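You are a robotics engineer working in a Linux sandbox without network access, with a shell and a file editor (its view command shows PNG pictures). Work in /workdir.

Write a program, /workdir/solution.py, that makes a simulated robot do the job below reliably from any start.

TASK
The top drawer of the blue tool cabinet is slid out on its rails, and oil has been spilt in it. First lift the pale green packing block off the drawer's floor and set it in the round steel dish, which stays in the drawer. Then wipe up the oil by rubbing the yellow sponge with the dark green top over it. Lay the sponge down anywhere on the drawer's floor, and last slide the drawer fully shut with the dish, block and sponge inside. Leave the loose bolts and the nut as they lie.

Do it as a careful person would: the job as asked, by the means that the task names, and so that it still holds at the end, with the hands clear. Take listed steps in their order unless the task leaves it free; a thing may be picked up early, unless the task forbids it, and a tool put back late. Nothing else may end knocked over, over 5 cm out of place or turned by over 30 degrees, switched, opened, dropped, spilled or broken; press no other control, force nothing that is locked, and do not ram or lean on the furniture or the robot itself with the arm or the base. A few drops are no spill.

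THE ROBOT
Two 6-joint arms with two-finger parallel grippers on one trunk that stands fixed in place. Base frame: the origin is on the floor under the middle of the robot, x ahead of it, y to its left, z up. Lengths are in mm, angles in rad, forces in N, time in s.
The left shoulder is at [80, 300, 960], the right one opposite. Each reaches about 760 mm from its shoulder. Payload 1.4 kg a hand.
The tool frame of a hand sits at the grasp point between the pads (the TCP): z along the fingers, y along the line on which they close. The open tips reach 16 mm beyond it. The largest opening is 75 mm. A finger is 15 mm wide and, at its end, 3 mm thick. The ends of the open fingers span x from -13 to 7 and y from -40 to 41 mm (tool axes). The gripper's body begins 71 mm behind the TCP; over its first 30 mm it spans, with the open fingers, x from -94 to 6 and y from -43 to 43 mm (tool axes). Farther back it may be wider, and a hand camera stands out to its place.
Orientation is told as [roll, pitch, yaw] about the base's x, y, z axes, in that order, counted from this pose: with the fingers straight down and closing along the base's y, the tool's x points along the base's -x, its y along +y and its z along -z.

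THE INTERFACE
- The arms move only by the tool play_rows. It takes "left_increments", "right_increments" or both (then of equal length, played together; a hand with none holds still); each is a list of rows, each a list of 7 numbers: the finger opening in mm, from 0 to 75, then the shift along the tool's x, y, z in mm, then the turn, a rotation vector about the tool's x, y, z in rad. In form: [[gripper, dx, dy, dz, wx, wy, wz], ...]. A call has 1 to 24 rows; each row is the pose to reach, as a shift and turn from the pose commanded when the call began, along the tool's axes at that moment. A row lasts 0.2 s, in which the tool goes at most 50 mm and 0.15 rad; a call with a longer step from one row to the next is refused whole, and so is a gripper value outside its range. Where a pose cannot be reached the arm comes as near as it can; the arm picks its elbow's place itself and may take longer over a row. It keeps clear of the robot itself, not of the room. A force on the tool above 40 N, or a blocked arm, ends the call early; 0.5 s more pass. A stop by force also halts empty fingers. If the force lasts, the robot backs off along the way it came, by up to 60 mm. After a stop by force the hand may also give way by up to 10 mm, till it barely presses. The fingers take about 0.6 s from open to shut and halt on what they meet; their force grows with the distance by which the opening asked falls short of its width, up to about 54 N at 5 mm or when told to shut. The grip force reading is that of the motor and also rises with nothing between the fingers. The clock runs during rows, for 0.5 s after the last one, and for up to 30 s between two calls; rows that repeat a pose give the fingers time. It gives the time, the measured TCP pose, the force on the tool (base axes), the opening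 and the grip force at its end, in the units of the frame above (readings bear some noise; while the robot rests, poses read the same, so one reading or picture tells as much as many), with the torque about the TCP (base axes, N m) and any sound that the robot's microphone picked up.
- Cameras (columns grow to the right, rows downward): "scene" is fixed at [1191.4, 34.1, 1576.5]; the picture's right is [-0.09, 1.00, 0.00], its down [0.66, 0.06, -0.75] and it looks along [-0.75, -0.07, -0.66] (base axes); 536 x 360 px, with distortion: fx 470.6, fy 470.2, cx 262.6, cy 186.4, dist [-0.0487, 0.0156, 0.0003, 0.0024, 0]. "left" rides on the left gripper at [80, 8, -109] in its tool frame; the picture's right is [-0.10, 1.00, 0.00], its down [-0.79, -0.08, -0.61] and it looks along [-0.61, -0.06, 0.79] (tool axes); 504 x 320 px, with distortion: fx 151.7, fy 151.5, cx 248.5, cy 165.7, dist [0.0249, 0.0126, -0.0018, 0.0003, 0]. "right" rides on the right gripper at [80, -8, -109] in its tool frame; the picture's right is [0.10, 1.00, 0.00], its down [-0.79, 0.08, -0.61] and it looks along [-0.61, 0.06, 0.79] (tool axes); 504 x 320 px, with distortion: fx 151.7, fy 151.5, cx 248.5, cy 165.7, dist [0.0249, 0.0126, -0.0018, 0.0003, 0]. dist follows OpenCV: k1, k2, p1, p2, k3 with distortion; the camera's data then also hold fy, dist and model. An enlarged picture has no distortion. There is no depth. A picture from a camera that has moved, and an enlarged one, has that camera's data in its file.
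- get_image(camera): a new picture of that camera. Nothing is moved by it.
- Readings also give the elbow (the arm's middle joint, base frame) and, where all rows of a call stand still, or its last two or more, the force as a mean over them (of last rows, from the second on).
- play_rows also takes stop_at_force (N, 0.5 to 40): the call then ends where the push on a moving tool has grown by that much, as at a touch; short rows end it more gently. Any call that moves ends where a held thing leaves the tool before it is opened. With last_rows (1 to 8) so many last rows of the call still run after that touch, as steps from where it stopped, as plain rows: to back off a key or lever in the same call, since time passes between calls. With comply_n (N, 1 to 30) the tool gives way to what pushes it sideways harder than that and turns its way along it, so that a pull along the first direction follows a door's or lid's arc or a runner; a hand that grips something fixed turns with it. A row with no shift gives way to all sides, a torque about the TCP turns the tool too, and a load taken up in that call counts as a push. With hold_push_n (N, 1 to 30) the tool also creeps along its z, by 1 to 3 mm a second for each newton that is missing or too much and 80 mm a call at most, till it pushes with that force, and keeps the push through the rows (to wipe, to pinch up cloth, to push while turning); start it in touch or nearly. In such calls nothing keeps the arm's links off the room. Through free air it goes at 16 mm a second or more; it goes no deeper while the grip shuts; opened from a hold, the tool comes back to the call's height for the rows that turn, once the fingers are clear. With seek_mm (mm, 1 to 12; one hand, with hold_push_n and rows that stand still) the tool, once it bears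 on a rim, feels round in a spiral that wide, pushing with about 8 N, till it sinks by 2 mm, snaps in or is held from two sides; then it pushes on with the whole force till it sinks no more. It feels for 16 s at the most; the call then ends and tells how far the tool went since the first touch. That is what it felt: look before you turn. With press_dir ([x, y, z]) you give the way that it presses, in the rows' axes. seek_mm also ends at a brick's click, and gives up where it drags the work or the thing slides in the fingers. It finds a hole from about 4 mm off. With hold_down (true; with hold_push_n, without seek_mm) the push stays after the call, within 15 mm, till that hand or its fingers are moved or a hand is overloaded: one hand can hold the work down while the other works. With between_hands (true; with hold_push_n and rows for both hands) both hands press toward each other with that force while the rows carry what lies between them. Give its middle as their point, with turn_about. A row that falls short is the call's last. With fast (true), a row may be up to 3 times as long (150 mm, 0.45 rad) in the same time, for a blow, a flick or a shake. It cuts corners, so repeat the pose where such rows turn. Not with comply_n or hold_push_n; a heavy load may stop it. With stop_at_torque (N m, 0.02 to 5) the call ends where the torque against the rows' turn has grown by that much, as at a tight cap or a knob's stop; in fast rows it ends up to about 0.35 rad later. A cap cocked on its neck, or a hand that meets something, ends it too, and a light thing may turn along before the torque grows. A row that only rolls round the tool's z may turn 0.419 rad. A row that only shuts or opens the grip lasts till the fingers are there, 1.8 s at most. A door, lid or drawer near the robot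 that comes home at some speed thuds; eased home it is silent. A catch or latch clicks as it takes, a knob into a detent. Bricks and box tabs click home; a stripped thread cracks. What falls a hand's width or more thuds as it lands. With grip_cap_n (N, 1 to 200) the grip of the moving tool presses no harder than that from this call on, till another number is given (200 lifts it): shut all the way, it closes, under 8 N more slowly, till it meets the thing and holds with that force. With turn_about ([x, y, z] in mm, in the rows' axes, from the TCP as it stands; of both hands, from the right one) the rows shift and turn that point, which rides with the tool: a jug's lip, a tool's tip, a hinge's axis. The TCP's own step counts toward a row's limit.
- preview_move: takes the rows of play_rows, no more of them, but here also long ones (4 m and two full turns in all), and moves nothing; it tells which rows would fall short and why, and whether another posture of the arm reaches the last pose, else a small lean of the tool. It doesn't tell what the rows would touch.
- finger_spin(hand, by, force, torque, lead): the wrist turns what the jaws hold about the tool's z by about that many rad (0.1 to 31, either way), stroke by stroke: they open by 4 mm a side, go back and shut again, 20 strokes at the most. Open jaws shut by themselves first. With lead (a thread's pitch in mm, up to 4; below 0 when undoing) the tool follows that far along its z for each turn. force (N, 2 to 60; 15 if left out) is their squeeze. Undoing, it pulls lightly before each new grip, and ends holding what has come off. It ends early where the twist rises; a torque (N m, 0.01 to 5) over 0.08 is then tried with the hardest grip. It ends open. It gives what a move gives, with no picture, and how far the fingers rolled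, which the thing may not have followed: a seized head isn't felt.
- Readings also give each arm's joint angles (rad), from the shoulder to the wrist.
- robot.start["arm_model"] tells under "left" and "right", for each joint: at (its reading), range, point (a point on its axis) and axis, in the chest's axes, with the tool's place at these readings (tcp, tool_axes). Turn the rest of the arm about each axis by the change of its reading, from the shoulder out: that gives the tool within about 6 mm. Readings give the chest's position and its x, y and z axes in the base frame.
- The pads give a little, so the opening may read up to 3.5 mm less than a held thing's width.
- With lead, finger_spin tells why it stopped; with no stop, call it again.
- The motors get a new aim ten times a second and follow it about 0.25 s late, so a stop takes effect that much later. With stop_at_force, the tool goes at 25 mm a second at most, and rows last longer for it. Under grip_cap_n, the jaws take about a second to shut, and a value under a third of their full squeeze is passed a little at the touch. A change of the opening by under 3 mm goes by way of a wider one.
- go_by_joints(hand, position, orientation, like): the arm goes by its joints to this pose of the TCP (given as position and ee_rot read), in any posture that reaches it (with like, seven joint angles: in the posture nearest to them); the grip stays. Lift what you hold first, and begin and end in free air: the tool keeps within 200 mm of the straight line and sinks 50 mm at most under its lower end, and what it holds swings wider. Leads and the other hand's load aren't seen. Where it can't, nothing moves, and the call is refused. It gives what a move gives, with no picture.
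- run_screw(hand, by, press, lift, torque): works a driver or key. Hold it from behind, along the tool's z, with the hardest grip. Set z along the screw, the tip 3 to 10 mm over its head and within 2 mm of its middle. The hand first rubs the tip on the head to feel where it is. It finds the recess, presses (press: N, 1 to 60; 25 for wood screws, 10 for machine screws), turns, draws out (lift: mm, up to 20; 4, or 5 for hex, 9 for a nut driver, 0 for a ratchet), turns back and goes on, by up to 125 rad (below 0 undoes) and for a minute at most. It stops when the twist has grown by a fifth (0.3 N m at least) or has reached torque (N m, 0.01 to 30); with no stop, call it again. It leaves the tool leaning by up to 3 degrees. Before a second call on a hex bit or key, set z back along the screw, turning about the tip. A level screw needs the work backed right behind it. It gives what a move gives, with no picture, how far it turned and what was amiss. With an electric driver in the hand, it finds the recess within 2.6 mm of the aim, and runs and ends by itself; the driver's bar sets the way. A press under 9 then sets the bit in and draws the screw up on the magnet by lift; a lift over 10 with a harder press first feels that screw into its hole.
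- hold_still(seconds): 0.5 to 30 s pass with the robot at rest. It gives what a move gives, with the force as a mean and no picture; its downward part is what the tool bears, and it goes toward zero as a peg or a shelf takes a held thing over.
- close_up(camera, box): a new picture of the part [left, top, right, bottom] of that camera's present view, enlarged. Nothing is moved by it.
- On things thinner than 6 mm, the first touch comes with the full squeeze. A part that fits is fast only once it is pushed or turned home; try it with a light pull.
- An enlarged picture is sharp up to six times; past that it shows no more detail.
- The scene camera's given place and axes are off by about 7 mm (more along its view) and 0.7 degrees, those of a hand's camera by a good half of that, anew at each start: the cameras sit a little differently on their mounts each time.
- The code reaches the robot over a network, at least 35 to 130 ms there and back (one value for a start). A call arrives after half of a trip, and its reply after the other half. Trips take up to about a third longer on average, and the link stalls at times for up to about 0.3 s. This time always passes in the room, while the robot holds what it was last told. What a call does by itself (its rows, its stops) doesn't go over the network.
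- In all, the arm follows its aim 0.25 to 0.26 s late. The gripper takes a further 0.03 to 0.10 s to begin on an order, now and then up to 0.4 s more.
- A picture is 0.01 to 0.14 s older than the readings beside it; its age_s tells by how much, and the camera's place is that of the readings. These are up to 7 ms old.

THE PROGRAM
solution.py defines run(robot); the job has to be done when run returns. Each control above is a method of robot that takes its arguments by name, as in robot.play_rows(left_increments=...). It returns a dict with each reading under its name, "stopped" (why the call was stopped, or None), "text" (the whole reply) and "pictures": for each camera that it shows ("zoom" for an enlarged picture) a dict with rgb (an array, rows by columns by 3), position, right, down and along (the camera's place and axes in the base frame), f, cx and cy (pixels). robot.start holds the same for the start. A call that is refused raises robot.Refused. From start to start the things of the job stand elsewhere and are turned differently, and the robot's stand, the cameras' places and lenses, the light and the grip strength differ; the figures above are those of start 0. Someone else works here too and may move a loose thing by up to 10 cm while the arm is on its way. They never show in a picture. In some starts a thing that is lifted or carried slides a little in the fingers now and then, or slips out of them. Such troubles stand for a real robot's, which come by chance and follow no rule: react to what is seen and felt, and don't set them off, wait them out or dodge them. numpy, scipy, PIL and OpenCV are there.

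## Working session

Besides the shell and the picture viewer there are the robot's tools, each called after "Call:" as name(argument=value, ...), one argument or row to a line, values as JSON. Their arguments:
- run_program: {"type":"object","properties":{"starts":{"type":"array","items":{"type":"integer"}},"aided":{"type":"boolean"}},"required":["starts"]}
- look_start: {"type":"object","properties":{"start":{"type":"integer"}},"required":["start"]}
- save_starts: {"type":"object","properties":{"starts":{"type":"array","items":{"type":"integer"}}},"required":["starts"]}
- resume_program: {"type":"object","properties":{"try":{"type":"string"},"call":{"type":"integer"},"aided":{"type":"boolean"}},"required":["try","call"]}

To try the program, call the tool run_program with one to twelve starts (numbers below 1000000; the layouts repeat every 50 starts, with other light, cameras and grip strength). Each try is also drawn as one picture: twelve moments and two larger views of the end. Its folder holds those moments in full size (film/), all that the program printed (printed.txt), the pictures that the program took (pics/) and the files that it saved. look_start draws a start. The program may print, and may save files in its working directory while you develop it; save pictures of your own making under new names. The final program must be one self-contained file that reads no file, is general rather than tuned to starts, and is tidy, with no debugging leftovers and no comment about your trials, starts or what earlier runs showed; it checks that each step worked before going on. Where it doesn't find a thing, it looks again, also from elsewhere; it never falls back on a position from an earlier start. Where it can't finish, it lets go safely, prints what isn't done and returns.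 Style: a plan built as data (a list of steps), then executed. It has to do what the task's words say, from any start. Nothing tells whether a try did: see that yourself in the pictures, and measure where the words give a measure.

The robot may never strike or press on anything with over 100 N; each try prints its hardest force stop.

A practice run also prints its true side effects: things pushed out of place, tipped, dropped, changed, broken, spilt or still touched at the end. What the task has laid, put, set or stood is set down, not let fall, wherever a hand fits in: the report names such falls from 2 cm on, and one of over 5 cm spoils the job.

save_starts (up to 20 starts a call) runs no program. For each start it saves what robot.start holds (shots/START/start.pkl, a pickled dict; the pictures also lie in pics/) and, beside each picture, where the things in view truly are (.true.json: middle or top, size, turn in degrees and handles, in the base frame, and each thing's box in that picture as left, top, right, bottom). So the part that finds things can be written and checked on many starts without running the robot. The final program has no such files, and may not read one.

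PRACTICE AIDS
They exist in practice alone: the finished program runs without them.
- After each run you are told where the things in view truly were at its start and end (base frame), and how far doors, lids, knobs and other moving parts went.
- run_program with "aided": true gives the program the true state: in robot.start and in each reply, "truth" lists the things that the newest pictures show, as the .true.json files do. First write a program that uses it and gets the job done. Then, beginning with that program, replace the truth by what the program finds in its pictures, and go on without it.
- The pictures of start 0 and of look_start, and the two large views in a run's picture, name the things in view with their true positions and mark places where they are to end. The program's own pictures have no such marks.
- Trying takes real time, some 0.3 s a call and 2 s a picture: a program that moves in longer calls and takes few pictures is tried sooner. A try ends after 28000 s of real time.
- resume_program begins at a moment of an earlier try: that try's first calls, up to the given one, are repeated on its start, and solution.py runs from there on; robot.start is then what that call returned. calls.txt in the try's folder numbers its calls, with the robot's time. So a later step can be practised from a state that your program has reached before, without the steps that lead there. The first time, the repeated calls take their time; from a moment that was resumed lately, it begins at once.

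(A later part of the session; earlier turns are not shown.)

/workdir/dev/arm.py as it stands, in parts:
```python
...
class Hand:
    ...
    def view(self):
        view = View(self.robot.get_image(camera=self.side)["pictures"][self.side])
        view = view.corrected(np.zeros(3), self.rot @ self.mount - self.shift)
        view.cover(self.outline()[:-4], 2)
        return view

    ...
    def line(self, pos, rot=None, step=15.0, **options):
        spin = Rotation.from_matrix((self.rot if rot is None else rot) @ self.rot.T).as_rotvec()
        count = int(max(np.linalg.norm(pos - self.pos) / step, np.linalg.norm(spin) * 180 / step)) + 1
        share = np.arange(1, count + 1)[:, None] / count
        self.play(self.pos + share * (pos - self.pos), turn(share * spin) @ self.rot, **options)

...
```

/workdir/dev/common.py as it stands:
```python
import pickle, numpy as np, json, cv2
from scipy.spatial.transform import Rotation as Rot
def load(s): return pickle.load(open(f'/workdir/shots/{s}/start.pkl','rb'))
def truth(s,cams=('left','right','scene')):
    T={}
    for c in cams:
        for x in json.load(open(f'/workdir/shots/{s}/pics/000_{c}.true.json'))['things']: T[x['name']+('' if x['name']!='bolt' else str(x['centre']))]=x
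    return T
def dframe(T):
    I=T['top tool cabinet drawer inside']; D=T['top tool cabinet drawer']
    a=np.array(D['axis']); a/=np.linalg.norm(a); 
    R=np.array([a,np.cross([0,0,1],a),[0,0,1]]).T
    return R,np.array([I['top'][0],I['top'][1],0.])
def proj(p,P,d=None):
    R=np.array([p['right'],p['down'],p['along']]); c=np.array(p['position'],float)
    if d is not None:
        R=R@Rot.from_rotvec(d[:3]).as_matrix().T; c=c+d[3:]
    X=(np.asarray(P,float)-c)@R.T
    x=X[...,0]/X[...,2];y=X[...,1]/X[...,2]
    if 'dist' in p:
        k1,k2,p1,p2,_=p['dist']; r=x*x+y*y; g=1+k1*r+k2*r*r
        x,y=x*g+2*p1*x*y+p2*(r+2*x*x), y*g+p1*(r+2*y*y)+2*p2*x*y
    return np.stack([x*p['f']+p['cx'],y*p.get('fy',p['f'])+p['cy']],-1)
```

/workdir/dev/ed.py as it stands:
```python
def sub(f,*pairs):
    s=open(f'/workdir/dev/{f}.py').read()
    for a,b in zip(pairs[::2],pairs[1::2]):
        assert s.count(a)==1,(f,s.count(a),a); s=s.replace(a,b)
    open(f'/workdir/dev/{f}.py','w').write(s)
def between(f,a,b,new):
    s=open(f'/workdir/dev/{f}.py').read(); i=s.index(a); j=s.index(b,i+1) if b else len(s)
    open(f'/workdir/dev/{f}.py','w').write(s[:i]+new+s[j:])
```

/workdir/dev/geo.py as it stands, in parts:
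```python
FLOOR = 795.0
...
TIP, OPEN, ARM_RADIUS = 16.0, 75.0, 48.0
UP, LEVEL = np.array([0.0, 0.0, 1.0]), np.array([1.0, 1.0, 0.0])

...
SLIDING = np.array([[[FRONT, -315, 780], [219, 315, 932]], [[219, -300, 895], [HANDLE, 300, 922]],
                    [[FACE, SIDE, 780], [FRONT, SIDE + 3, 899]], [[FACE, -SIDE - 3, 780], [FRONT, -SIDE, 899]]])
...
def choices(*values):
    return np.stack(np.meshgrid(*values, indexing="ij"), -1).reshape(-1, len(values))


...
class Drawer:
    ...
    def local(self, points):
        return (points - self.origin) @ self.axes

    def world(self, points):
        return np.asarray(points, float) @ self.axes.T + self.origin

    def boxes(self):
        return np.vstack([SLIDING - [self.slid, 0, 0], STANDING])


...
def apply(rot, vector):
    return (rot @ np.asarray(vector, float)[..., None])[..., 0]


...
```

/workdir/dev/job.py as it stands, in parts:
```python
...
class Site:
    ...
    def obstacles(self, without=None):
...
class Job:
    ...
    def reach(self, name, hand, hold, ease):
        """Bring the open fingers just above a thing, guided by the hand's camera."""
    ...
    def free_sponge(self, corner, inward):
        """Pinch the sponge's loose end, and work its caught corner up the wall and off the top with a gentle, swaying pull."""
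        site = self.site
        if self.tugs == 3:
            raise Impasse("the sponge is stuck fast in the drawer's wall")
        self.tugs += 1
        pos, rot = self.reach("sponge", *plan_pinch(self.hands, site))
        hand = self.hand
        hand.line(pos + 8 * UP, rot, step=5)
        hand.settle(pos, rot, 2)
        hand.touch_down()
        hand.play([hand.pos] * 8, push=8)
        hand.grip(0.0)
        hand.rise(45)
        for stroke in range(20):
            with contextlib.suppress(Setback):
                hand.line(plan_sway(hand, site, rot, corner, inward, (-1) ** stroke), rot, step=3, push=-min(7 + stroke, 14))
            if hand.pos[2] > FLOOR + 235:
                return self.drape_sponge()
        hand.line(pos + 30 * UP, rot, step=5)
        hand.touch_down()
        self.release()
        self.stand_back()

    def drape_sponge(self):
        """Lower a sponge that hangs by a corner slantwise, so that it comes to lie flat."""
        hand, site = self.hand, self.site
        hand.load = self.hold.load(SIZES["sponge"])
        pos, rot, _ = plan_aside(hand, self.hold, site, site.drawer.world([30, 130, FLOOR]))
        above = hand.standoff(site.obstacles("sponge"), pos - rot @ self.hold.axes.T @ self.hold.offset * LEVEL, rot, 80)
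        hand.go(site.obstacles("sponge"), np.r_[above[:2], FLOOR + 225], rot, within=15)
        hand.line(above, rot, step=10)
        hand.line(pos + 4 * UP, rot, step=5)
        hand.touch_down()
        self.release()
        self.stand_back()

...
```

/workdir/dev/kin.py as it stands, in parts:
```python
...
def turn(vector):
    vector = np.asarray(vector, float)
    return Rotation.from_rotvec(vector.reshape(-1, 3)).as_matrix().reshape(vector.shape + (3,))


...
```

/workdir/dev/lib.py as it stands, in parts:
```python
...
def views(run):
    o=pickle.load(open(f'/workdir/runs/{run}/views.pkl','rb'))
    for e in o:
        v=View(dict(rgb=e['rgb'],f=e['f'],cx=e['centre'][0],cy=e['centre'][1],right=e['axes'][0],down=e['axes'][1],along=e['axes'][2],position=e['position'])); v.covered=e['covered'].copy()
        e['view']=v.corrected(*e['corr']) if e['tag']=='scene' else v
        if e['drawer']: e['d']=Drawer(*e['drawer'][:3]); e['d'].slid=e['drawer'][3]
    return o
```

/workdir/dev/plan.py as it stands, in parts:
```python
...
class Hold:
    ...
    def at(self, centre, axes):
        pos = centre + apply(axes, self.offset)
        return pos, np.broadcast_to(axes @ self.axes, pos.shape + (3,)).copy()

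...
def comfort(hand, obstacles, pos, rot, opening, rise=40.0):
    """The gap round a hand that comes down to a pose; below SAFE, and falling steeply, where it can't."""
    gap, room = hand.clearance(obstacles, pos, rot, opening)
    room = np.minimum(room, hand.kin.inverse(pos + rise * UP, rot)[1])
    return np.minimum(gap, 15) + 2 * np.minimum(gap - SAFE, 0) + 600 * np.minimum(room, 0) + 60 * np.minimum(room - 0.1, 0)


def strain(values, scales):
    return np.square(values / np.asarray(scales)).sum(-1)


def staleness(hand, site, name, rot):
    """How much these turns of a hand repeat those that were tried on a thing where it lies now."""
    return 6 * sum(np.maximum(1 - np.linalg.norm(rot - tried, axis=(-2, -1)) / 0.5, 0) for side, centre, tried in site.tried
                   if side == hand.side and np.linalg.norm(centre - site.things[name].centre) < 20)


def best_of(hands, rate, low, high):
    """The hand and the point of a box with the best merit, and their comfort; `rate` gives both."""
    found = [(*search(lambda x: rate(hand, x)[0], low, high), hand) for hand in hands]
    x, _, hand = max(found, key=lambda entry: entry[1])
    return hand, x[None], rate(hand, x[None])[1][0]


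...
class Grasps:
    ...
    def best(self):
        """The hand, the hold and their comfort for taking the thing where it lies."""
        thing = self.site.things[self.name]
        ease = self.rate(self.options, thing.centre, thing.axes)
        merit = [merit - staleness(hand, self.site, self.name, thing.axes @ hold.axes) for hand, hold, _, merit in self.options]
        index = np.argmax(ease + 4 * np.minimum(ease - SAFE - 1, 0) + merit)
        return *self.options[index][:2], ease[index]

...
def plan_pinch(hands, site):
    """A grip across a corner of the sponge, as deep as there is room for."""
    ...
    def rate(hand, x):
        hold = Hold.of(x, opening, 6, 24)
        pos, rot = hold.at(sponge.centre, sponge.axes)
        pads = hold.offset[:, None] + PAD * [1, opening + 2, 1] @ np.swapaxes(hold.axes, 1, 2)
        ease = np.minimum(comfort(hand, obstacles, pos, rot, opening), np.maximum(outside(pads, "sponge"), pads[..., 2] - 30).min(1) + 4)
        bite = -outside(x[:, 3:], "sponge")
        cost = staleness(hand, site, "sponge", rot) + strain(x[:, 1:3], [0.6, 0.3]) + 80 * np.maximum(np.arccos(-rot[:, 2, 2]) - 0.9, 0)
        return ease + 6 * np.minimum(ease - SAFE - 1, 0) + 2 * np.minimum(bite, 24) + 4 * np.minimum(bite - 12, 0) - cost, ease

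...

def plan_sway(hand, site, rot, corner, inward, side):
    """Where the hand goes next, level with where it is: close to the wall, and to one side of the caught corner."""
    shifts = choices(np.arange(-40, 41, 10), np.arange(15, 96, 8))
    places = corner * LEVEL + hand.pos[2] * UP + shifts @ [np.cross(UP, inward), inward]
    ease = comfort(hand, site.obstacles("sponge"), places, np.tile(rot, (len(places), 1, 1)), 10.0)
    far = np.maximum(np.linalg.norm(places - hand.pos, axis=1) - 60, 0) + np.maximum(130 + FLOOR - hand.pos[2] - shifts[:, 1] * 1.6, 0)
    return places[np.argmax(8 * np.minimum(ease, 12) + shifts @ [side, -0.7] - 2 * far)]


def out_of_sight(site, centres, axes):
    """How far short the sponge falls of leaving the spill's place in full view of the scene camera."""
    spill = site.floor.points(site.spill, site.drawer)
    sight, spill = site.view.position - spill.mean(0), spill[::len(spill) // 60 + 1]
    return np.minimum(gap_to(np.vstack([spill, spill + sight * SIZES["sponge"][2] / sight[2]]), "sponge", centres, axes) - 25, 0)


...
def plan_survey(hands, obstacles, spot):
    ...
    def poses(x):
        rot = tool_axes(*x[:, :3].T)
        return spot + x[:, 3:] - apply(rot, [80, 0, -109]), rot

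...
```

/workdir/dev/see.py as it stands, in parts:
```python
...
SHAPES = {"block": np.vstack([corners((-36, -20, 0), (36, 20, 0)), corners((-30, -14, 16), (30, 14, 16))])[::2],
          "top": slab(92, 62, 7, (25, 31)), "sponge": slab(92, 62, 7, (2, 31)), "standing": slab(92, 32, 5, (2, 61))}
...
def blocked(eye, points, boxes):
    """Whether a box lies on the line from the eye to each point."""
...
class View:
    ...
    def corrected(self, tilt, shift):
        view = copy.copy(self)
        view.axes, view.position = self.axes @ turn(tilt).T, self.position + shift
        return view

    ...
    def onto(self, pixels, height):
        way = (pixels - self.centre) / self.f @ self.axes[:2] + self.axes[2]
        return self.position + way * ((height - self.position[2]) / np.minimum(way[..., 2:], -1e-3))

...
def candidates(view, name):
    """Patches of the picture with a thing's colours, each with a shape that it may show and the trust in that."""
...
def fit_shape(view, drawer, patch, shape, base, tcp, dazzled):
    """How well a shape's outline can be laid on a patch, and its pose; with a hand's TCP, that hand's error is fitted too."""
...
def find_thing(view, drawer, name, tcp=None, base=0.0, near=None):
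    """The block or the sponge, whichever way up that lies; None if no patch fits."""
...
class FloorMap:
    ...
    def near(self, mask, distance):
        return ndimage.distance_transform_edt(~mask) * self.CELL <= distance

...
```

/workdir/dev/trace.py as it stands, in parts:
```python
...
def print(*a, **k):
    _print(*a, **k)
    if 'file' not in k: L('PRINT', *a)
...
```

```bash
cd /workdir; grep -E "view [0-9]+ right" runs/041_start29/log.txt | head -5; cat dev/see.py
```

```text
[21]  view 2 right
[131]  view 14 right
[145]  view 16 right
[163]  view 18 right
[167]  view 19 right


def corners(low, high):
    return np.array([[x, y, z] for x in (low[0], high[0]) for y in (low[1], high[1]) for z in (low[2], high[2])], float)


def slab(length, width, radius, heights):
    """Corner points of a rounded rectangle at each of the heights."""
    angle = np.radians([[a + b for b in (0, 45, 90)] for a in (0, 90, 180, 270)])
    centre = np.array([[1, 1], [-1, 1], [-1, -1], [1, -1]]) * [length / 2 - radius, width / 2 - radius]
    flat = (centre[:, None] + radius * np.stack([np.cos(angle), np.sin(angle)], -1)).reshape(-1, 2)
    return np.vstack([np.c_[flat, np.full(len(flat), z)] for z in heights])


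SHAPES = {"block": np.vstack([corners((-36, -20, 0), (36, 20, 0)), corners((-30, -14, 16), (30, 14, 16))])[::2],
          "top": slab(92, 62, 7, (25, 31)), "sponge": slab(92, 62, 7, (2, 31)), "standing": slab(92, 32, 5, (2, 61))}


def refine(residuals, guess, steps, sigmas, scale, rounds=8, expected=None):
    """Robust least squares, with a prior of the given widths round the guess."""
    x, prior = np.array(guess, float), 1 / np.square(sigmas)
    expected = x.copy() if expected is None else expected
    for _ in range(rounds):
        error = residuals(x) / scale
        slope = np.stack([(residuals(x + h) - residuals(x - h)) / (2 * scale * h.sum()) for h in np.diag(steps)], 1)
        weight = 1 / (1 + error ** 2) ** 1.5 * min(1.0, 150 / len(error))
        x -= np.linalg.solve(slope.T @ (slope * weight[:, None]) + np.diag(prior),
                             slope.T @ (error * weight) + prior * (x - expected))
    return x


def blocked(eye, points, boxes):
    """Whether a box lies on the line from the eye to each point."""
    hit = np.zeros(np.broadcast(eye, points).shape[:-1], bool)
    way = points - eye + 1e-6
    for low, high in boxes:
        first, second = (low - eye) / way, (high - eye) / way
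        hit |= np.maximum(np.minimum(first, second).max(-1), 0) < np.minimum(np.maximum(first, second).min(-1), 1)
    return hit


class View:
    """A picture freed of distortion and colour cast, with its camera."""

    def __init__(self, picture):
        rgb, self.f, self.centre = picture["rgb"], picture["f"], np.array([picture["cx"], picture["cy"]])
        self.axes = np.array([picture["right"], picture["down"], picture["along"]], float)
        self.position = np.array(picture["position"], float)
        self.covered = np.zeros(rgb.shape[:2], np.uint8)
        if picture.get("dist") is not None:
            lens = np.array([[self.f, 0, self.centre[0]], [0, self.f, self.centre[1]], [0, 0, 1]])
            true_lens = lens.copy()
            true_lens[1, 1] = picture.get("fy", self.f)
            maps = cv2.initUndistortRectifyMap(true_lens, np.array(picture["dist"], float), None, lens, rgb.shape[1::-1], cv2.CV_32F)
            rgb = cv2.remap(rgb, *maps, cv2.INTER_LINEAR, borderMode=cv2.BORDER_REPLICATE)
            self.covered = cv2.remap(self.covered, *maps, cv2.INTER_NEAREST, borderValue=1)
        self.rgb = rgb
        colour = cv2.GaussianBlur(rgb.astype(np.float32), (0, 0), 0.7)
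        self.light = colour.mean(2)
        grey = (self.light > 25) & (self.light < 230) & (np.ptp(colour, axis=2) < 0.22 * self.light)
        if grey.sum() > 500:
            colour /= np.median(colour[grey] / self.light[grey, None], 0)
        red, green, blue = np.moveaxis(np.log(colour + 8), 2, 0)
        self.green, self.blue = green - red, blue - green
        self.glare = cv2.dilate((colour.max(2) > 225).astype(np.uint8), np.ones((3, 3))) * (self.green < 0.085)

    def corrected(self, tilt, shift):
        view = copy.copy(self)
        view.axes, view.position = self.axes @ turn(tilt).T, self.position + shift
        return view

    def depth(self, points):
        return (points - self.position) @ self.axes[2]

    def project(self, points):
        seen = (points - self.position) @ self.axes.T
        return seen[..., :2] / np.maximum(seen[..., 2:], 1) * self.f + self.centre

    def onto(self, pixels, height):
        way = (pixels - self.centre) / self.f @ self.axes[:2] + self.axes[2]
        return self.position + way * ((height - self.position[2]) / np.minimum(way[..., 2:], -1e-3))

    def sample(self, image, pixels, outside=0.0):
        grid = pixels.reshape(-1, pixels.shape[-2], 2).astype(np.float32)
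        return cv2.remap(image, grid, None, cv2.INTER_LINEAR, borderValue=outside).reshape(pixels.shape[:-1])

    def cover(self, groups, margin):
        """Mark the outline of each group of balls as hidden."""
        ring = about_z(np.arange(8) * np.pi / 4)[:, :, 0] @ self.axes
        for balls in groups:
            points = (balls[:, None, :3] + ring * (balls[:, 3, None, None] + margin)).reshape(-1, 3)
            points = points[self.depth(points) > 15]
            if len(points) > 2:
                cv2.fillConvexPoly(self.covered, cv2.convexHull(self.project(points).astype(np.int32)), 1)

    def shows(self, points, drawer, margin=4.0):
        """Whether each point is in the picture, behind neither the robot nor the furniture."""
        boxes = drawer.boxes()[:len(SLIDING) + 1] + np.array([[-margin], [margin]])
        pixels = self.project(points)
        inside = np.all((pixels > 2) & (pixels < np.array(self.light.shape[::-1]) - 3), -1)
        free = self.sample(self.covered, pixels) == 0
        return inside & free & ~blocked(drawer.local(self.position), drawer.local(points), boxes)

    def blueness(self):
        return np.where(self.blue > 0.02, np.clip((self.blue + self.green - 0.12) / 0.24, 0, 1), 0).astype(np.float32)


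def paint_cabinet(view, drawer, slid=0.0):
    """How blue each pixel would be, with the drawer slid in that far."""
    inner, outer = 204 - slid, 219 - slid
    parts = [[(((-600, -338, 500), (-162, 338, 950)), 255), (((-600, -342, 933), (FACE, 342, 960)), 255),
              (((-600, -330, 960), (-164, 330, 960)), 0), (((-164, -342, 960), (FACE, 342, 969)), 255),
              (((-550, 330, 960), (FACE, 342, 969)), 255), (((-550, -342, 960), (FACE, -330, 969)), 255)],
             [(((-162, -304, 790), (max(inner, -162), 304, 897)), 0)],
             [(((inner, -315, 789), (outer, 315, 931)), 255)], [(((outer, -298, 912), (HANDLE - slid, 298, 927)), 0)]]
    if drawer.local(view.position)[0] > -162:
        parts[0].insert(1, (((-162, -304, 790), (-162, 304, 933)), 0))
    nearest = int(np.searchsorted([-162, max(inner, -162), outer], drawer.local(view.position)[0]))
    rows, columns = view.light.shape
    canvas = np.zeros((3 * rows, 3 * columns), np.uint8)
    for index in [*range(nearest), *range(3, nearest, -1), nearest]:
        for box, value in parts[index]:
            outline = (view.project(drawer.world(corners(*box))) * 3 + 1) * 16
            cv2.fillConvexPoly(canvas, cv2.convexHull(outline.astype(np.int32)), value, cv2.LINE_8, 4)
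    return cv2.resize(canvas, (columns, rows), interpolation=cv2.INTER_AREA).astype(np.float32) / 255


def find_drawer(view):
    """The open drawer, from the blue edges of its front and of the cabinet's top; None if they don't show."""
    blue, cell = view.blueness(), 6
    grid = np.stack(np.meshgrid(np.arange(-300, 1500, cell), np.arange(-1000, 1000, cell), indexing="ij"), -1)
    flat = {z: cv2.GaussianBlur(view.sample(blue, view.project(np.dstack([grid, np.full(grid.shape[:2], z)]))), (0, 0), 1)
            for z in (930, 968)}
    across, back = np.arange(-300, 301, 30), np.arange(-200, -450, -30)
    marks = ([(211, v, 930, 1) for v in across] + [(243, v, 930, -1) for v in across[::2]]
             + [(-158, v, 968, 1) for v in across] + [(-195, v, 968, -1) for v in across[::2]]
             + [(u, v, 968, 1) for u in back for v in (-336, 336)] + [(u, v, 968, -0.5) for u in back for v in (-305, 305)]
             + [(211, v, 930, w) for v, w in ((-308, 2), (308, 2), (-345, -2), (345, -2))])
    marks, best = np.array(marks, float), (0, None)
    for heading in np.radians(np.arange(90, 270, 2)):
        shifts = np.rint((marks[:, :3] @ about_z(heading).T)[:, :2] / cell).astype(int)
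        score = sum(w * flat[int(z)][110 + i:190 + i, 105 + j:230 + j] for (i, j), (_, _, z, w) in zip(shifts, marks))
        if score.max() > best[0]:
            i, j = np.unravel_index(score.argmax(), score.shape)
            best = (score.max(), [*grid[110 + i, 105 + j], heading])
    if best[1] is None:
        return None
    guess = x = np.r_[best[1], 0, 0, 0]

    def painted(x, blur):
        return cv2.GaussianBlur(paint_cabinet(view.corrected([x[3], x[4], 0], x[5] * UP), Drawer(*x[:3])), (0, 0), blur)

    for blur in (4.0, 2.0, 1.2):
        edges = (np.abs(painted(x, blur) - 0.5) < 0.47) & (view.covered == 0)
        if edges.sum() < 500:
            return None
        seen = cv2.GaussianBlur(blue, (0, 0), blur)[edges]
        x = refine(lambda x: painted(x, blur)[edges] - seen, x, [1.5, 1.5, 0.004, 0.002, 0.002, 1.5],
                   [50, 50, 0.1, 0.008, 0.008, 6], 0.2, 5, guess)
    near = (np.abs(painted(x, 4.0) - 0.5) < 0.48) & (view.covered == 0)
    if not np.corrcoef(painted(x, 1.0)[near], blue[near])[0, 1] > 0.55:
        return None
    return Drawer(*x[:3]), np.array([x[3], x[4], 0]), x[5] * UP


def find_slide(view, drawer):
    """How far the drawer has slid in; where the picture leaves that open, as near as may be to what was known."""
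    blue, free = view.blueness(), (view.covered == 0) & (paint_cabinet(view, drawer, TRAVEL) == 0)

    def misfit(slid):
        return np.square(paint_cabinet(view, drawer, slid) - blue)[free].sum() + 0.05 * abs(slid - drawer.slid)

    rough = min(np.linspace(0, TRAVEL, 51), key=misfit)
    return min(np.clip(rough + np.arange(-6, 7), 0, TRAVEL), key=misfit)


class Sighting:
    """How a thing lies on the floor."""

    def __init__(self, size, x, y, yaw):
        self.size, self.centre, self.axes = size, np.array([x, y, FLOOR]), about_z(yaw)

    def world(self, points):
        return points @ self.axes.T + self.centre


def patches(mask):
    _, labels, stats, _ = cv2.connectedComponentsWithStats(cv2.morphologyEx(mask.astype(np.uint8), cv2.MORPH_OPEN, np.ones((3, 3))))
    return [labels == index for index in 1 + np.argsort(-stats[1:, 4])[:8] if stats[index, 4] > 40]


def convex(patch):
    return cv2.fillConvexPoly(np.zeros(patch.shape), cv2.convexHull(cv2.findNonZero(patch.astype(np.uint8))), 1) > 0


def candidates(view, name):
    """Patches of the picture with a thing's colours, each with a shape that it may show and the trust in that."""
    tint = view.blue + 0.61 * view.green
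    smooth = cv2.GaussianBlur(np.where(view.green > 0.07, tint, 0), (0, 0), 1.5)
    least = 0.085 if name == "block" else np.clip(9 / (view.light + 8), 0.1, 0.15)
    green = (view.blue < -0.15 * view.green) & (view.light > 14) & (view.green > least)
    for patch in [*patches(green & (smooth > -0.008 if name == "block" else smooth < 0.008)), *map(convex, patches(green))]:
        depth, hue = np.median(view.green[patch & green]), np.median(tint[patch & green])
        if depth < 0.28 and hue > -0.005 if name == "block" else hue < -0.02:
            yield patch, "block" if name == "block" else "top", 1.0
    if name == "sponge":
        yellow = (view.blue < -0.3) & (view.green > -0.45) & (view.light > 14)
        body = cv2.morphologyEx((yellow | green | (view.light > 190)).astype(np.uint8), cv2.MORPH_CLOSE, np.ones((3, 3)))
        for patch in patches(body):
            if (yellow | green & (tint < -0.02))[patch].mean() > 0.15:
                yield from ((patch, shape, 0.92) for shape in ("sponge", "standing"))


def fit_shape(view, drawer, patch, shape, base, tcp, dazzled):
    """How well a shape's outline can be laid on a patch, and its pose; with a hand's TCP, that hand's error is fitted too."""
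    pivot, level = view.position if tcp is None else tcp, FLOOR + base + shape[:, 2].mean()
    edge = max(cv2.findContours(patch.astype(np.uint8), cv2.RETR_EXTERNAL, cv2.CHAIN_APPROX_NONE)[0], key=len)[:, 0]
    filling = np.maximum(cv2.fillPoly(np.zeros(patch.shape, np.float32), [edge], 1), np.float32(0.8) * dazzled)
    middle, edge = view.onto(np.argwhere(patch).mean(0)[::-1], level), edge[::len(edge) // 150 + 1].astype(float)
    edge = edge[view.shows(view.onto(edge, level), drawer) & (view.sample(dazzled, edge) == 0)]
    if len(edge) < 15:
        return 0.0, None
    size = view.depth(middle) / view.f

    def placed(points, x):
        return (points @ about_z(x[2]).T + [x[0], x[1], FLOOR + base - x[5]] - pivot) @ turn([x[3], x[4], 0]) + pivot

    def overhang(x):
        hull = cv2.convexHull(view.project(placed(shape, x)).astype(np.float32))[:, 0].astype(float)
        normal = (np.roll(hull, -1, 0) - hull)[:, ::-1] * [1, -1]
        normal /= np.linalg.norm(normal, axis=1, keepdims=True)
        return (edge @ normal.T - (hull * normal).sum(1)).max(1) * size

    def match(x):
        top = placed(choices(np.linspace(-0.85, 0.85, 9), np.linspace(-0.7, 0.7, 5), [1.0]) * shape.max(0), x)
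        shown = view.shows(top, drawer, 0)
        filled = view.sample(filling, view.project(top))[shown].mean() if shown.mean() > 0.3 else 0.0
        return filled * np.mean(1 / (1 + (overhang(x) / (3 * scale)) ** 2))

    steps, scale = [0.3, 0.3, 0.005, 0.003, 0.003, 0.3], max(1.0, 0.8 * size)
    sigmas = [300, 300, 3] + ([1e-6] * 3 if tcp is None else [0.04, 0.04, 6])
    starts = [np.r_[refine(lambda x: overhang(np.r_[x, 0, 0, 0]), [*middle[:2], yaw], steps[:3], sigmas[:3], 6.0, 5), 0, 0, 0]
              for yaw in np.arange(4) * np.pi / 4]
    starts.sort(key=lambda x: np.abs(overhang(x)).mean())
    x = max((refine(overhang, guess, steps, sigmas, scale, 10) for guess in starts[:2]), key=match)
    return match(x), x[:3]


def find_thing(view, drawer, name, tcp=None, base=0.0, near=None):
    """The block or the sponge, whichever way up that lies; None if no patch fits."""
    best, glare = (0.55 if name == "block" else 0.66, None), cv2.dilate(view.glare, np.ones((3, 3)))
    for patch, shape, trust in candidates(view, name):
        middle = view.onto(np.argwhere(patch).mean(0)[::-1], FLOOR + base + SHAPES[shape][:, 2].mean())
        u, v, _ = drawer.local(middle)
        placed = FACE - 30 < u < FRONT + 30 and abs(v) < SIDE + 30 and (near is None or np.linalg.norm(middle - near) < 140)
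        if placed and trust > best[0]:
            match, pose = fit_shape(view, drawer, patch, SHAPES[shape], base, tcp, glare * (shape in ("block", "top")))
            if trust * match > best[0]:
                best = (trust * match, Sighting(SIZES[name][[0, 2, 1]] if shape == "standing" else SIZES[name], *pose))
    return best[1]


def find_dish(view, drawer, near=None, reach=130):
    """The middle of the dish, from the round edge of its rim; None if no such edge stands out."""
    shade = np.log(cv2.GaussianBlur(view.light, (0, 0), 1) + 25)
    spokes = about_z(np.arange(60) * np.pi / 30)[:, :, 0]

    def score(centres, width):
        rim = centres[:, None] + (DISH_RADIUS - 1) * spokes + DISH_HEIGHT * UP
        shown = view.shows(rim, drawer)
        ring = np.array([view.sample(shade, view.project(rim + k * width * spokes)) for k in (-1, 0, 1)])
        slide = width * np.cross(UP, spokes)
        along = np.abs(view.sample(shade, view.project(rim + slide)) - view.sample(shade, view.project(rim - slide)))
        edge = np.clip((np.abs(np.diff(ring, axis=0)).sum(0) - along) / 0.25, 0, 1)
        return (edge * shown).sum(1) / np.maximum(shown.sum(1), 30)

    def mesh(us, vs):
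        return np.stack(np.meshgrid(us, vs, [0.0]), -1).reshape(-1, 3)

    centres = drawer.world(mesh(np.arange(FACE + 50, FRONT - 55, 4), np.arange(55 - SIDE, SIDE - 55, 4)) + FLOOR * UP)
    if near is not None:
        centres = centres[np.linalg.norm(centres - near, axis=1) < reach]
    centres = centres[score(centres, 5).argmax()] + mesh(np.arange(-5, 6), np.arange(-5, 6))
    scores = score(centres, 4)
    return centres[scores.argmax()] if scores.max() > 0.55 else None


def find_tips(view, apex):
    """How far (along the picture's right and down) the wedge of the shut fingers shows from its due place."""
    across, down = np.meshgrid(np.arange(-28, 28.1, 0.5), np.arange(-36, 36.1, 0.5))
    shade = view.sample(np.log(view.light + 25), view.project(apex) + np.dstack([across, down]) * view.f / view.depth(apex))
    beyond = np.maximum(np.abs(across) - np.interp(down, [0, 15, 20], [2, 6.5, 10]), -down)
    band = (np.abs(beyond) < 2.5) & (down < 20)
    outer, inner = band & (beyond > 0), band & (beyond < 0)
    score = cv2.filter2D(shade, -1, outer / outer.sum() - inner / inner.sum()) * (np.hypot(across, down) < 14)
    return np.array([across.flat[score.argmax()], down.flat[score.argmax()]]) if score.max() > 0.25 else None


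class FloorMap:
    """The drawer's floor from above: which cells show, and which stand out as yellowish or bright."""

    CELL = 2.0

    def __init__(self, view, drawer, solids):
        u, v = np.meshgrid(np.arange(FACE - TRAVEL, FRONT, self.CELL), np.arange(-SIDE, SIDE, self.CELL))
        self.cells = np.dstack([u, v, np.full(u.shape, FLOOR)])
        points = drawer.world(self.cells - [drawer.slid, 0, 0])
        self.open, pixels = view.shows(points, drawer, 8), view.project(points)
        view = copy.copy(view)
        view.covered = view.covered.copy()
        view.cover([np.c_[solid, np.zeros(len(solid))] for solid in solids], 9)
        self.shown = self.open & (view.sample(view.covered, pixels) == 0)

        def relief(image):
            flat = view.sample(image, pixels)
            flat = np.where(self.shown, flat - np.median(flat[self.shown]), 0)
            ground = cv2.medianBlur(np.clip(127 * flat + 127.5, 0, 255).astype(np.uint8), 81) / 127 - 1
            return cv2.GaussianBlur(flat - ground, (0, 0), 1.3) * self.shown

        bright = relief(np.log(view.light + 8))
        self.yellow, self.bright = (relief(view.blue) < -0.04) & (bright > -0.3), bright > 0.3
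        self.marks = cv2.morphologyEx((self.yellow | self.bright).astype(np.uint8), cv2.MORPH_CLOSE, np.ones((3, 3)))
        self.free, self.parts = self.depth(self.open), []

    def depth(self, mask):
        return cv2.distanceTransform(np.pad(mask.astype(np.uint8), 1), cv2.DIST_L2, 5)[1:-1, 1:-1] * self.CELL

    def points(self, mask, drawer):
        return drawer.world(self.cells[mask] - [drawer.slid, 0, 0])

    def spill(self):
        """The cells of the broadest patch, if it is broad enough for a spill."""
        depth = self.depth(self.marks)
        labels = cv2.connectedComponents(cv2.morphologyEx(self.marks, cv2.MORPH_OPEN, np.ones((5, 5))))[1]
        return labels == labels.flat[depth.argmax()] if depth.max() > 16 else None

    def near(self, mask, distance):
        return ndimage.distance_transform_edt(~mask) * self.CELL <= distance

    def along(self, way, drawer):
        """The cells under the corners and the legs of a way."""
        bends = (drawer.local(way) + [drawer.slid, 0, 0] - self.cells[0, 0])[:, :2] / self.CELL
        return cv2.polylines(np.zeros(self.marks.shape, np.uint8), [bends.astype(np.int32)], False, 1) > 0

    def traces(self, zone):
        """The cells of a zone that are oily."""
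        return (cv2.morphologyEx(self.marks, cv2.MORPH_OPEN, np.ones((5, 5))) > 0) & zone

    def sort_out(self, zone):
        """Tell the bolts and the nut, bright specks away from where oil may be, from the free floor."""
        _, labels, stats, _ = cv2.connectedComponentsWithStats((self.bright & ~self.near(zone, 5)).astype(np.uint8))
        self.parts = [labels == index for index in 1 + np.flatnonzero(stats[1:, 4] > 25)]

    def posts(self, drawer):
        circles = [cv2.minEnclosingCircle(self.points(part, drawer)[:, :2].astype(np.float32)) for part in self.parts]
        return [(x, y, radius, 12.0) for (x, y), radius in circles if radius < 45]

    def room(self, points, drawer):
        """How far round each point the floor was in view."""
        column, row, _ = np.moveaxis((drawer.local(points) + [drawer.slid, 0, 0] - self.cells[0, 0]) / self.CELL, -1, 0)
        return ndimage.map_coordinates(self.free, [row, column], order=1)
```

```bash
cd /workdir; cat dev/vv.py; cat dev/lib.py | head -40; python dev/vv.py 041_start29:14,16,18
```

```text
import pickle,sys,cv2,numpy as np,glob
ims=[]
for a in sys.argv[1:]:
    run,sel=a.split(':'); o=pickle.load(open(glob.glob(f'/workdir/runs/{run}/views.pkl')[0],'rb'))
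    for i in ([int(i) for i in sel.split(',')] if sel else range(len(o))):
        e=o[i]; im=e['rgb'][:,:,::-1]
        if e['tag']!='scene': im=im[20:260,72:432]
        im=cv2.resize(im,(480,320)); cv2.putText(im,f"{run} {i} {e['tag']} t{e['t']:.0f}",(4,16),0,.5,(0,0,255),2); ims.append(im)
while len(ims)%3: ims.append(ims[0]*0)
cv2.imwrite('/workdir/dev/v.png',np.vstack([np.hstack(ims[i:i+3]) for i in range(0,len(ims),3)]))
from common import *
import time,sys,types,os
np.set_printoptions(suppress=True,linewidth=200)
rad=np.radians;deg=np.degrees
exec(''.join(open(f'/workdir/dev/{n}.py').read() for n in os.environ.get('MODS','kin geo see arm plan job').split()))
def setup(s):
    S=load(s);T=truth(s);R,o=dframe(T); job=Job(types.SimpleNamespace(start=S)); site=job.site
    site.drawer=Drawer(o[0],o[1],np.arctan2(R[1,0],R[0,0])); site.dish=np.array(T['steel parts dish']['centre'])*[1,1,0]+[0,0,795]
    sp=T['sponge'];C=np.array(sp['corners']);e=max([C[1]-C[0],C[2]-C[1]],key=lambda x:np.linalg.norm(x[:2])); b=T['packing block']
    site.things={'block':Sighting(SIZES['block'],*b['centre'][:2],rad(b['yaw'])),'sponge':Sighting(SIZES['sponge'],*sp['centre'][:2],np.arctan2(e[1],e[0]))}
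    t=np.linspace(0,6.28,30); site.oil=site.drawer.world(np.vstack([np.c_[87+k*40*np.cos(t),3+k*48*np.sin(t),t*0+FLOOR] for k in(.25,.5,.75,1)]))
    return job,site,job.hands
def lyaw(site,a): return round((deg(np.arctan2(a[1,0],a[0,0])-site.drawer.heading)+90)%180-90)
def views(run):
    o=pickle.load(open(f'/workdir/runs/{run}/views.pkl','rb'))
    for e in o:
        v=View(dict(rgb=e['rgb'],f=e['f'],cx=e['centre'][0],cy=e['centre'][1],right=e['axes'][0],down=e['axes'][1],along=e['axes'][2],position=e['position'])); v.covered=e['covered'].copy()
        e['view']=v.corrected(*e['corr']) if e['tag']=='scene' else v
        if e['drawer']: e['d']=Drawer(*e['drawer'][:3]); e['d'].slid=e['drawer'][3]
    return o
```

View /workdir/dev/v.png

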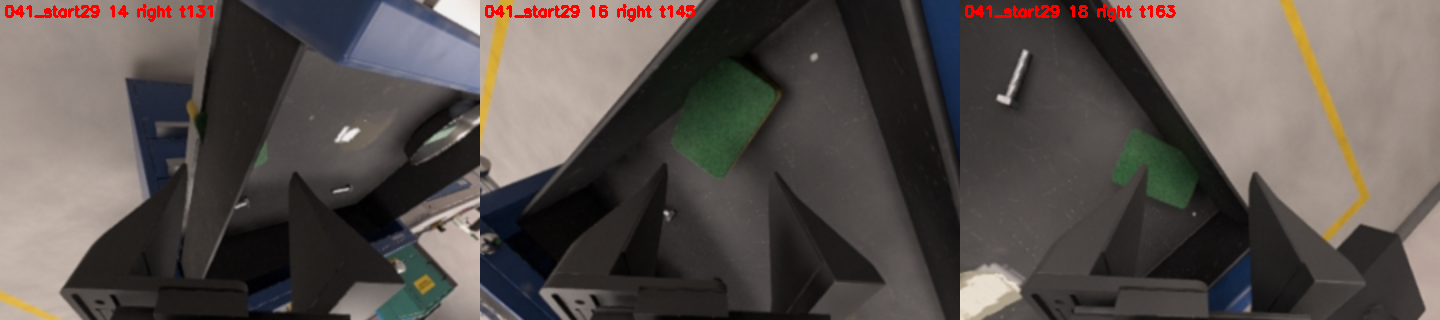

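```bash
cd /workdir/dev; cat > z5.py <<'E'
from lib import *
o=views(sys.argv[1]); name=sys.argv[2]
for i in map(int,sys.argv[3:]):
    e=o[i]; v=e['view']; d=e['d']; glare=cv2.dilate(v.glare,np.ones((3,3)))
    print(i, d.local(v.position).round(), 'known', d.local(e['things'][name][0]).round())
    for patch,shape,trust in candidates(v,name):
        middle = v.onto(np.argwhere(patch).mean(0)[::-1], FLOOR + SHAPES[shape][:, 2].mean())
        m,p=fit_shape(v,d,patch,SHAPES[shape],0,e.get('pos'),glare*(shape in('block','top')))
        print('  ',shape,patch.sum(),d.local(middle).round(),round(m,2),None if p is None else d.local(np.r_[p[:2],0]).round())
E
python z5.py 041_start29 sponge 16 18
```

```text
16 [ 163.  274. 1005.] known [ 98. 269. 795.]
   top 5836 [ 96. 296. 823.] 0.5 [100. 299.   0.]
   top 6624 [ 97. 298. 823.] 0.48 [100. 299.   0.]
   sponge 6019 [ 92. 297. 811.] 0.4 [ 97. 300.   0.]
   standing 6019 [ 98. 296. 826.] 0.33 [ 92. 290.   0.]
   sponge 1205 [-121.  494.  811.] 0.04 [-127.  491.    0.]
   standing 1205 [-99. 477. 826.] 0.02 [-103.  473.    0.]
   sponge 612 [-1748.  -644.   811.] 0.0 None
   standing 612 [-1600.  -573.   826.] 0.0 None
18 [  36.  254. 1068.] known [ 98. 269. 795.]
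   top 2666 [ 87. 282. 823.] 0.83 [ 83. 276.   0.]
   top 3139 [ 87. 282. 823.] 0.79 [ 85. 277.   0.]
   sponge 2681 [ 90. 283. 811.] 0.85 [ 84. 276.   0.]
   standing 2681 [ 87. 282. 826.] 0.51 [ 83. 277.   0.]
   sponge 1834 [168. 560. 811.] 0.04 [157. 520.   0.]
   standing 1834 [161. 542. 826.] 0.1 [142. 498.   0.]
```

```bash
cd /workdir; cat runs/0{2[5-9],3[0-3],41}_*/log.txt 2>/dev/null | grep PRINT | sed 's/^\[[0-9]*\] PRINT //' | sed 's/.*: //' | sort | uniq -c | sort -rn; ls runs | tr '\n' ' '
```

```text
     16 the sponge is not to be seen
     13 the hand's camera doesn't show the sponge
      7 no hand can take the block to the dish
      7 The job is done.
      4 wipe up the oil and lay the sponge down; slide the drawer shut
      4 the arm was blocked; the commanded pose is now the measured one
      3 the fingers missed the block
      2 no hand has room at the sponge
      1 the sponge is stuck fast in the drawer's wall
      1 the block no longer lies as it did
      1 the block is no longer where it was
      1 the ar
      1 the a
      1 shove [87, 141] [-0.2, -1.0] e15 tilt 40 roll 1 az -66 moved [65, -21] yaw -45 -81 [-12, -3, 0]
      1 shove [85, 165] [-0.2, -1.0] e15 tilt 42 roll 6 az -58 moved [80, -12] yaw 4 -21 [-6, -3, -2]
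      1 shove [82, 158] [-0.2, -1.0] e15 tilt 41 roll 2 az -60 moved [70, -20] yaw -25 -73 [-8, -4, -2]
      1 shove [76, 76] [0.2, 1.0] e15 tilt 32 roll -0 az -56 moved [66, 0] yaw -48 -45 [-2, 0, 0]
      1 shove [69, 163] [-0.1, -1.0] e15 tilt 46 roll 1 az -51 moved [87, 13] yaw -63 -48 [-5, -3, -1]
      1 shove [60, 88] [0.3, 1.0] e15 tilt 35 roll -0 az -53 moved [74, -2] yaw -21 -25 [-6, -1, -1]
      1 shove [52, 82] [0.3, 1.0] e15 tilt 34 roll 2 az -44 moved [77, -3] yaw -81 -83 [-3, -6, -3]
      1 shove [51, 92] [0.3, 0.9] e15 tilt 35 roll 2 az -44 moved [73, 7] yaw -73 -63 [-5, -7, -4]
      1 set the packing block in the dish; wipe up the oil and lay the sponge down; slide the drawer shut
      1 oil 814
      1 oil 501
      1 oil 465
      1 oil 1741
      1 oil 166
      1 oil 1571
      1 30.0 6 p r tilt 39 roll 0 19 ['4 3 18 e8']
      1 30.0 6 p r tilt 0 roll 0 11 ['-6 7 13 e31']
      1 30.0 6 f r tilt 47 roll 4 19 ['5 9 18 e22', '-3 14 19 e29', '-7 -4 16 e34', '-1 -14 14 e14', '1 1 14 e21']
      1 30.0 6 f r tilt 0 roll 0 11 ['3 3 11 e27', '-7 9 10 e28', '-11 1 9 e40', '0 -7 8 e31', '0 -1 9 e20']
      1 30.0 6 4 [0.0, 1.0] tilt 36 roll 1 10:5/-3 26:6/-3 47:6/-3 68:8/-4 87:9/-4 107:10/-4
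      1 30.0 6 4 [-0.3, -0.9] tilt 38 roll 0 8:7/1 15:12/-0 30:14/-1 43:15/-2 67:17/-3 90:18/-3 110:20/-4
      1 30.0 6 2 [0.1, 1.0] tilt 32 roll 1 8:7/-3 18:9/-4 37:11/-4 58:11/-4 79:13/-4 98:14/-5
      1 30.0 6 2 [-0.3, -1.0] tilt 36 roll 1 8:7/-2 14:11/-3 24:15/-4 45:15/-3 66:17/-4 88:18/-4 108:20/-4
      1 30.0 5 r tilt 49 roll 6 e 13 [20, 2] (60, 130) -> [68, 135, 0] 74
      1 30.0 5 r tilt 45 roll 3 e 11 [21, 3, 2, 3, 1, -3, -1, 2, -2] (90, 130) -> [96, 99, 0] 83
      1 30.0 5 r tilt 39 roll 0 e 15 [21, 0] (60, 130) -> [73, 133, 0] -16
      1 30.0 5 r tilt 37 roll 2 e 15 [20, 2, -21, -5, 7, 4, -10, 0, 11] (90, 130) -> [50, 95, 0] 5
      1 30.0 3 r tilt 45 roll 1 e 15 [20, 3, 2] (70, 130) -> [76, 101, 0] 76
      1 30.0 3 r tilt 36 roll 0 e 15 [21, 3, 2] (70, 130) -> [69, 101, 0] -10
      1 30.0 3 4 [0.1, 1.0] tilt 34 roll 1 10:6/-2 26:8/-2 45:9/-2 66:10/-2 86:11/-2 106:13/-3
      1 30.0 3 4 [-0.2, -1.0] tilt 40 roll 1 8:8/-0 16:13/-1 29:15/-1 49:17/-2 72:17/-2 93:20/-3 112:21/-3
      1 30.0 12 p r tilt 47 roll 6 13 ['4 12 15 e27', '-5 11 18 e25', '-9 -7 16 e39', '-2 -24 13 e11', '-2 -10 13 e25']
      1 30.0 12 p r tilt 0 roll 0 5 ['4 4 6 e29', '-6 9 5 e30', '-10 4 3 e40', '1 -3 2 e32', '-1 1 3 e22']
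      1 30.0 10 4 [0.2, 1.0] tilt 39 roll 1 8:6/-3 20:9/-4 37:9/-5 55:11/-5 74:12/-5 95:14/-6 111:17/-7
      1 30.0 10 4 [-0.3, -1.0] tilt 38 roll 1 9:7/-1 15:12/-2 21:16/-4 35:18/-4 55:19/-4 78:22/-4 100:26/-4
      1 14.0 12 f r tilt 47 roll 5 11 ['3 5 11 e11', '-8 5 9 e35', '-13 -9 7 e40', '-7 -16 8 e13', '-7 -5 6 e27']
      1 14.0 12 f r tilt 0 roll 0 3 ['4 4 4 e27', '-7 8 3 e31', '-9 2 2 e41', '0 -3 1 e32', '-1 0 3 e21']
      1 0.0 6 p r tilt 34 roll -21 9 ['5 11 11 e22', '-3 10 12 e21', '-5 -5 10 e30', '0 -4 8 e17', '1 14 10 e32']
      1 0.0 6 p r tilt 0 roll 0 6 ['-2 8 8 e32', '-10 8 6 e20', '-12 -3 6 e49', '3 -12 6 e32', '3 -8 4 e19']
      1 0.0 6 f r tilt 44 roll 11 14 ['5 9 14 e22', '-5 13 12 e32', '-11 -3 9 e35', '-4 -10 6 e21', '-3 -1 7 e23']
      1 0.0 6 f r tilt 0 roll 0 7 ['5 7 7 e36', '-4 10 6 e23', '-7 3 4 e42', '4 -6 4 e33', '5 -2 5 e19']
      1 0.0 6 4 [0.1, 1.0] tilt 22 roll -14 10:6/-3 27:10/-4 45:11/-4 65:12/-4 84:13/-5 105:15/-5
      1 0.0 6 4 [-0.3, -1.0] tilt 22 roll -15 10:7/0 18:12/-1 29:15/-3 46:16/-4 67:17/-5 91:18/-5 112:20/-6
      1 0.0 12 p r tilt 33 roll -22 6 ['5 7 7 e19', '-4 13 10 e24', '-6 -5 7 e36', '-2 -7 4 e15', '-1 8 6 e30']
      1 0.0 12 p r tilt 0 roll -0 0 ['4 4 1 e28', '-6 8 0 e29', '-9 4 -2 e41', '1 -3 -3 e33', '1 1 -2 e21']
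002_start1 005_start24 006_start1 006_start18 006_start29 006_start37 006_start41 006_start9 007_start15 008_start12 008_start17 008_start18 008_start21 008_start26 008_start4 009_start1 009_start18 009_start4 009_start9 010_start1 010_start18 010_start33 010_start7 011_start2 012_start2 013_start1 013_start18 013_start31 013_start41 013_start9 014_start1 014_start18 015_start18 015_start41 016_start1 016_start18 017_start15 018_start12 018_start17 018_start24 018_start4 019_start21 019_start33 020_start21 020_start33 021_start0 021_start12 021_start17 021_start24 021_start39 021_start8 022_start10 022_start12 022_start26 022_start27 022_start35 022_start39 022_start4 022_start40 023_start4 023_start40 024_start27 024_start39 025_start17 025_start24 026_start24 026_start26 027_start0 027_start12 027_start26 027_start39 028_start12 029_start12 030_start12 031_start20 031_start22 031_start39 032_start0 032_start10 032_start26 032_start39 033_start0 033_start10 033_start26 033_start39 034_start18 034_start43 034_start9 035_start1 035_start29 035_start43 036_start1 036_start18 036_start43 037_start1 037_start43 037_start9 038_start1 038_start41 038_start43 039_start1 039_start43 040_start1 040_start37 040_start41 041_start18 041_start29 041_start37 041_start43 
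```

```bash
cd /workdir/dev; cat ed.py; python - <<'E'
from ed import *
between('plan','def plan_sway(','def out_of_sight(','''def plan_sway(hand, site, corner, inward, side):
    """The hand's next pose, level with this one: close to the wall, and to one side of the caught corner."""

    def poses(x):
        return corner * LEVEL + hand.pos[2] * UP + x[:, :2] @ [np.cross(UP, inward), inward], turn(x[:, 2:]) @ hand.rot

    def rate(hand, x):
        pos, rot = poses(x)
        ease = comfort(hand, site.obstacles("sponge"), pos, rot, 10.0, 90)
        far = np.maximum(np.linalg.norm(pos - hand.pos, axis=1) - 70, 0) + np.maximum(130 + FLOOR - hand.pos[2] - 1.6 * x[:, 1], 0)
        return 8 * np.minimum(ease, 12) + x[:, :2] @ [side, -0.7] - 2 * far - 60 * rot[:, 2, 2] - strain(x[:, 2:], 0.1), ease

    _, x, _ = best_of([hand], rate, [-35, 15, -0.3, -0.3, -0.3], [35, 95, 0.3, 0.3, 0.3])
    pos, rot = poses(x)
    return pos[0], rot[0]


''')
sub('plan','''def best_of(''','''def drawback(hand, site, name, pos, rot):
    """What speaks against these poses at a thing: like turns were tried where it lies, or a wall hides it from the hand's camera."""
    thing, drawer = site.things[name], site.drawer
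    stale = sum(np.maximum(1 - np.linalg.norm(rot - tried, axis=(-2, -1)) / 0.5, 0) for side, centre, tried in site.tried
                if side == hand.side and np.linalg.norm(centre - thing.centre) < 20)
    eye = drawer.local(pos + 55 * UP + apply(rot, CAMERA))[..., None, :]
    top = drawer.local(thing.world(choices([-0.3, 0.3], [-0.3, 0.3], [1]) * thing.size))
    return 6 * stale + 20 * np.maximum(blocked(eye, top, drawer.boxes()[:len(SLIDING) + 1]).mean(-1) - 0.25, 0)


def best_of(''')
between('plan','def staleness(','def drawback(','')
sub('plan','merit - staleness(hand, self.site, self.name, thing.axes @ hold.axes) for hand','merit - drawback(hand, self.site, self.name, *hold.at(thing.centre, thing.axes)) for hand',
 'staleness(hand, site, name, rot)','drawback(hand, site, name, pos, rot)',
 'staleness(hand, site, "sponge", rot) + strain(x[:, 1:3], [0.6, 0.3]) + 80','drawback(hand, site, "sponge", pos, rot) + strain(x[:, 1:3], [0.6, 0.3])\n        cost += 80',
 'apply(rot, [80, 0, -109])','apply(rot, CAMERA)')
sub('geo','''UP, LEVEL =''','''CAMERA = np.array([80.0, 0.0, -109.0])
UP, LEVEL =''')
sub('see','''            match, pose = fit_shape(view, drawer, patch, SHAPES[shape], base, tcp, glare * (shape in ("block", "top")))
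''','''            dazzled = glare * (shape in ("block", "top"))
            match, pose = fit_shape(view, drawer, patch, SHAPES[shape], base, tcp, dazzled)
            if near is not None and 0.3 < trust * match < least and np.linalg.norm(near[:2] - pose[:2]) < 40:
                error = np.r_[pose[:2] - near[:2], 0]
                match, pose = fit_shape(view.corrected(np.zeros(3), -error), drawer, patch, SHAPES[shape], base, tcp - error, dazzled)
                pose = pose + error if match else None
''','''    best, glare = (0.55 if name == "block" else 0.66, None), cv2''','''    least = 0.55 if name == "block" else 0.66
    best, glare = (least, None), cv2''')
sub('job','''        self.tugs += 1
        pos, rot = self.reach("sponge", *plan_pinch(self.hands, site))
        hand = self.hand
''','''        pos, rot = self.reach("sponge", *plan_pinch(self.hands, site))
        hand, self.tugs = self.hand, self.tugs + 1
''','''hand.line(plan_sway(hand, site, rot, corner, inward, (-1) ** stroke), rot, step=3, push=-min(7 + stroke, 14))''',
'''hand.line(*plan_sway(hand, site, corner, inward, (-1) ** stroke), step=3.5, push=-min(7 + stroke, 17))''',
'''FLOOR + 225], rot, within=15)''','''FLOOR + 225], rot, within=40)''')
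E
cat > z5.py <<'E'
from lib import *
o=views(sys.argv[1]); name=sys.argv[2]
for i in map(int,sys.argv[3:]):
    e=o[i]; v=e['view']; d=e['d']; glare=cv2.dilate(v.glare,np.ones((3,3)))
    print(i, d.local(v.position).round(), 'known', d.local(e['things'][name][0]).round())
    for patch,shape,trust in candidates(v,name):
        middle = v.onto(np.argwhere(patch).mean(0)[::-1], FLOOR + SHAPES[shape][:, 2].mean())
        m,p=fit_shape(v,d,patch,SHAPES[shape],0,e.get('pos'),glare*(shape in('block','top')))
        print('  ',shape,patch.sum(),d.local(middle).round(),round(m,2),None if p is None else d.local(np.r_[p[:2],0]).round())
    r=find_thing(v,d,name,e.get('pos'),near=e['things'][name][0] if 'pos' in e else None); print('  ->',r and d.local(r.centre).round())
E
python z5.py 041_start29 sponge 16 ; cat z4.py
```

```text
def sub(f,*pairs):
    s=open(f'/workdir/dev/{f}.py').read()
    for a,b in zip(pairs[::2],pairs[1::2]):
        assert s.count(a)==1,(f,s.count(a),a); s=s.replace(a,b)
    open(f'/workdir/dev/{f}.py','w').write(s)
def between(f,a,b,new):
    s=open(f'/workdir/dev/{f}.py').read(); i=s.index(a); j=s.index(b,i+1) if b else len(s)
    open(f'/workdir/dev/{f}.py','w').write(s[:i]+new+s[j:])
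16 [ 163.  274. 1005.] known [ 98. 269. 795.]
   top 5836 [ 96. 296. 823.] 0.5 [100. 299.   0.]
   top 6624 [ 97. 298. 823.] 0.48 [100. 299.   0.]
   sponge 6019 [ 92. 297. 811.] 0.4 [ 97. 300.   0.]
   standing 6019 [ 98. 296. 826.] 0.33 [ 92. 290.   0.]
   sponge 1205 [-121.  494.  811.] 0.04 [-127.  491.    0.]
   standing 1205 [-99. 477. 826.] 0.02 [-103.  473.    0.]
   sponge 612 [-1748.  -644.   811.] 0.0 None
   standing 612 [-1600.  -573.   826.] 0.0 None
  -> [ 93. 279. 795.]
from lib import *
for s in range(50):
    job,site,H=setup(s); sn=find_snag(site)
    if sn is None: continue
    h,hold,e=plan_pinch(H,site); t=site.things['sponge']; pos,rot=hold.at(t.centre,t.axes); l=lambda p:site.drawer.local(p)[:2].round().astype(int).tolist(); out=[]
    h.pos=pos+45*UP
    for k in range(4): h.pos=plan_sway(h,site,rot,*sn,(-1)**k); out.append(l(h.pos)); h.pos=h.pos+25*UP
    print(s,l(sn[0]),h.side,f'e{e:.1f} tilt {deg(np.arccos(-rot[2,2])):.0f}',hold.offset.round(),l(pos),out)
```

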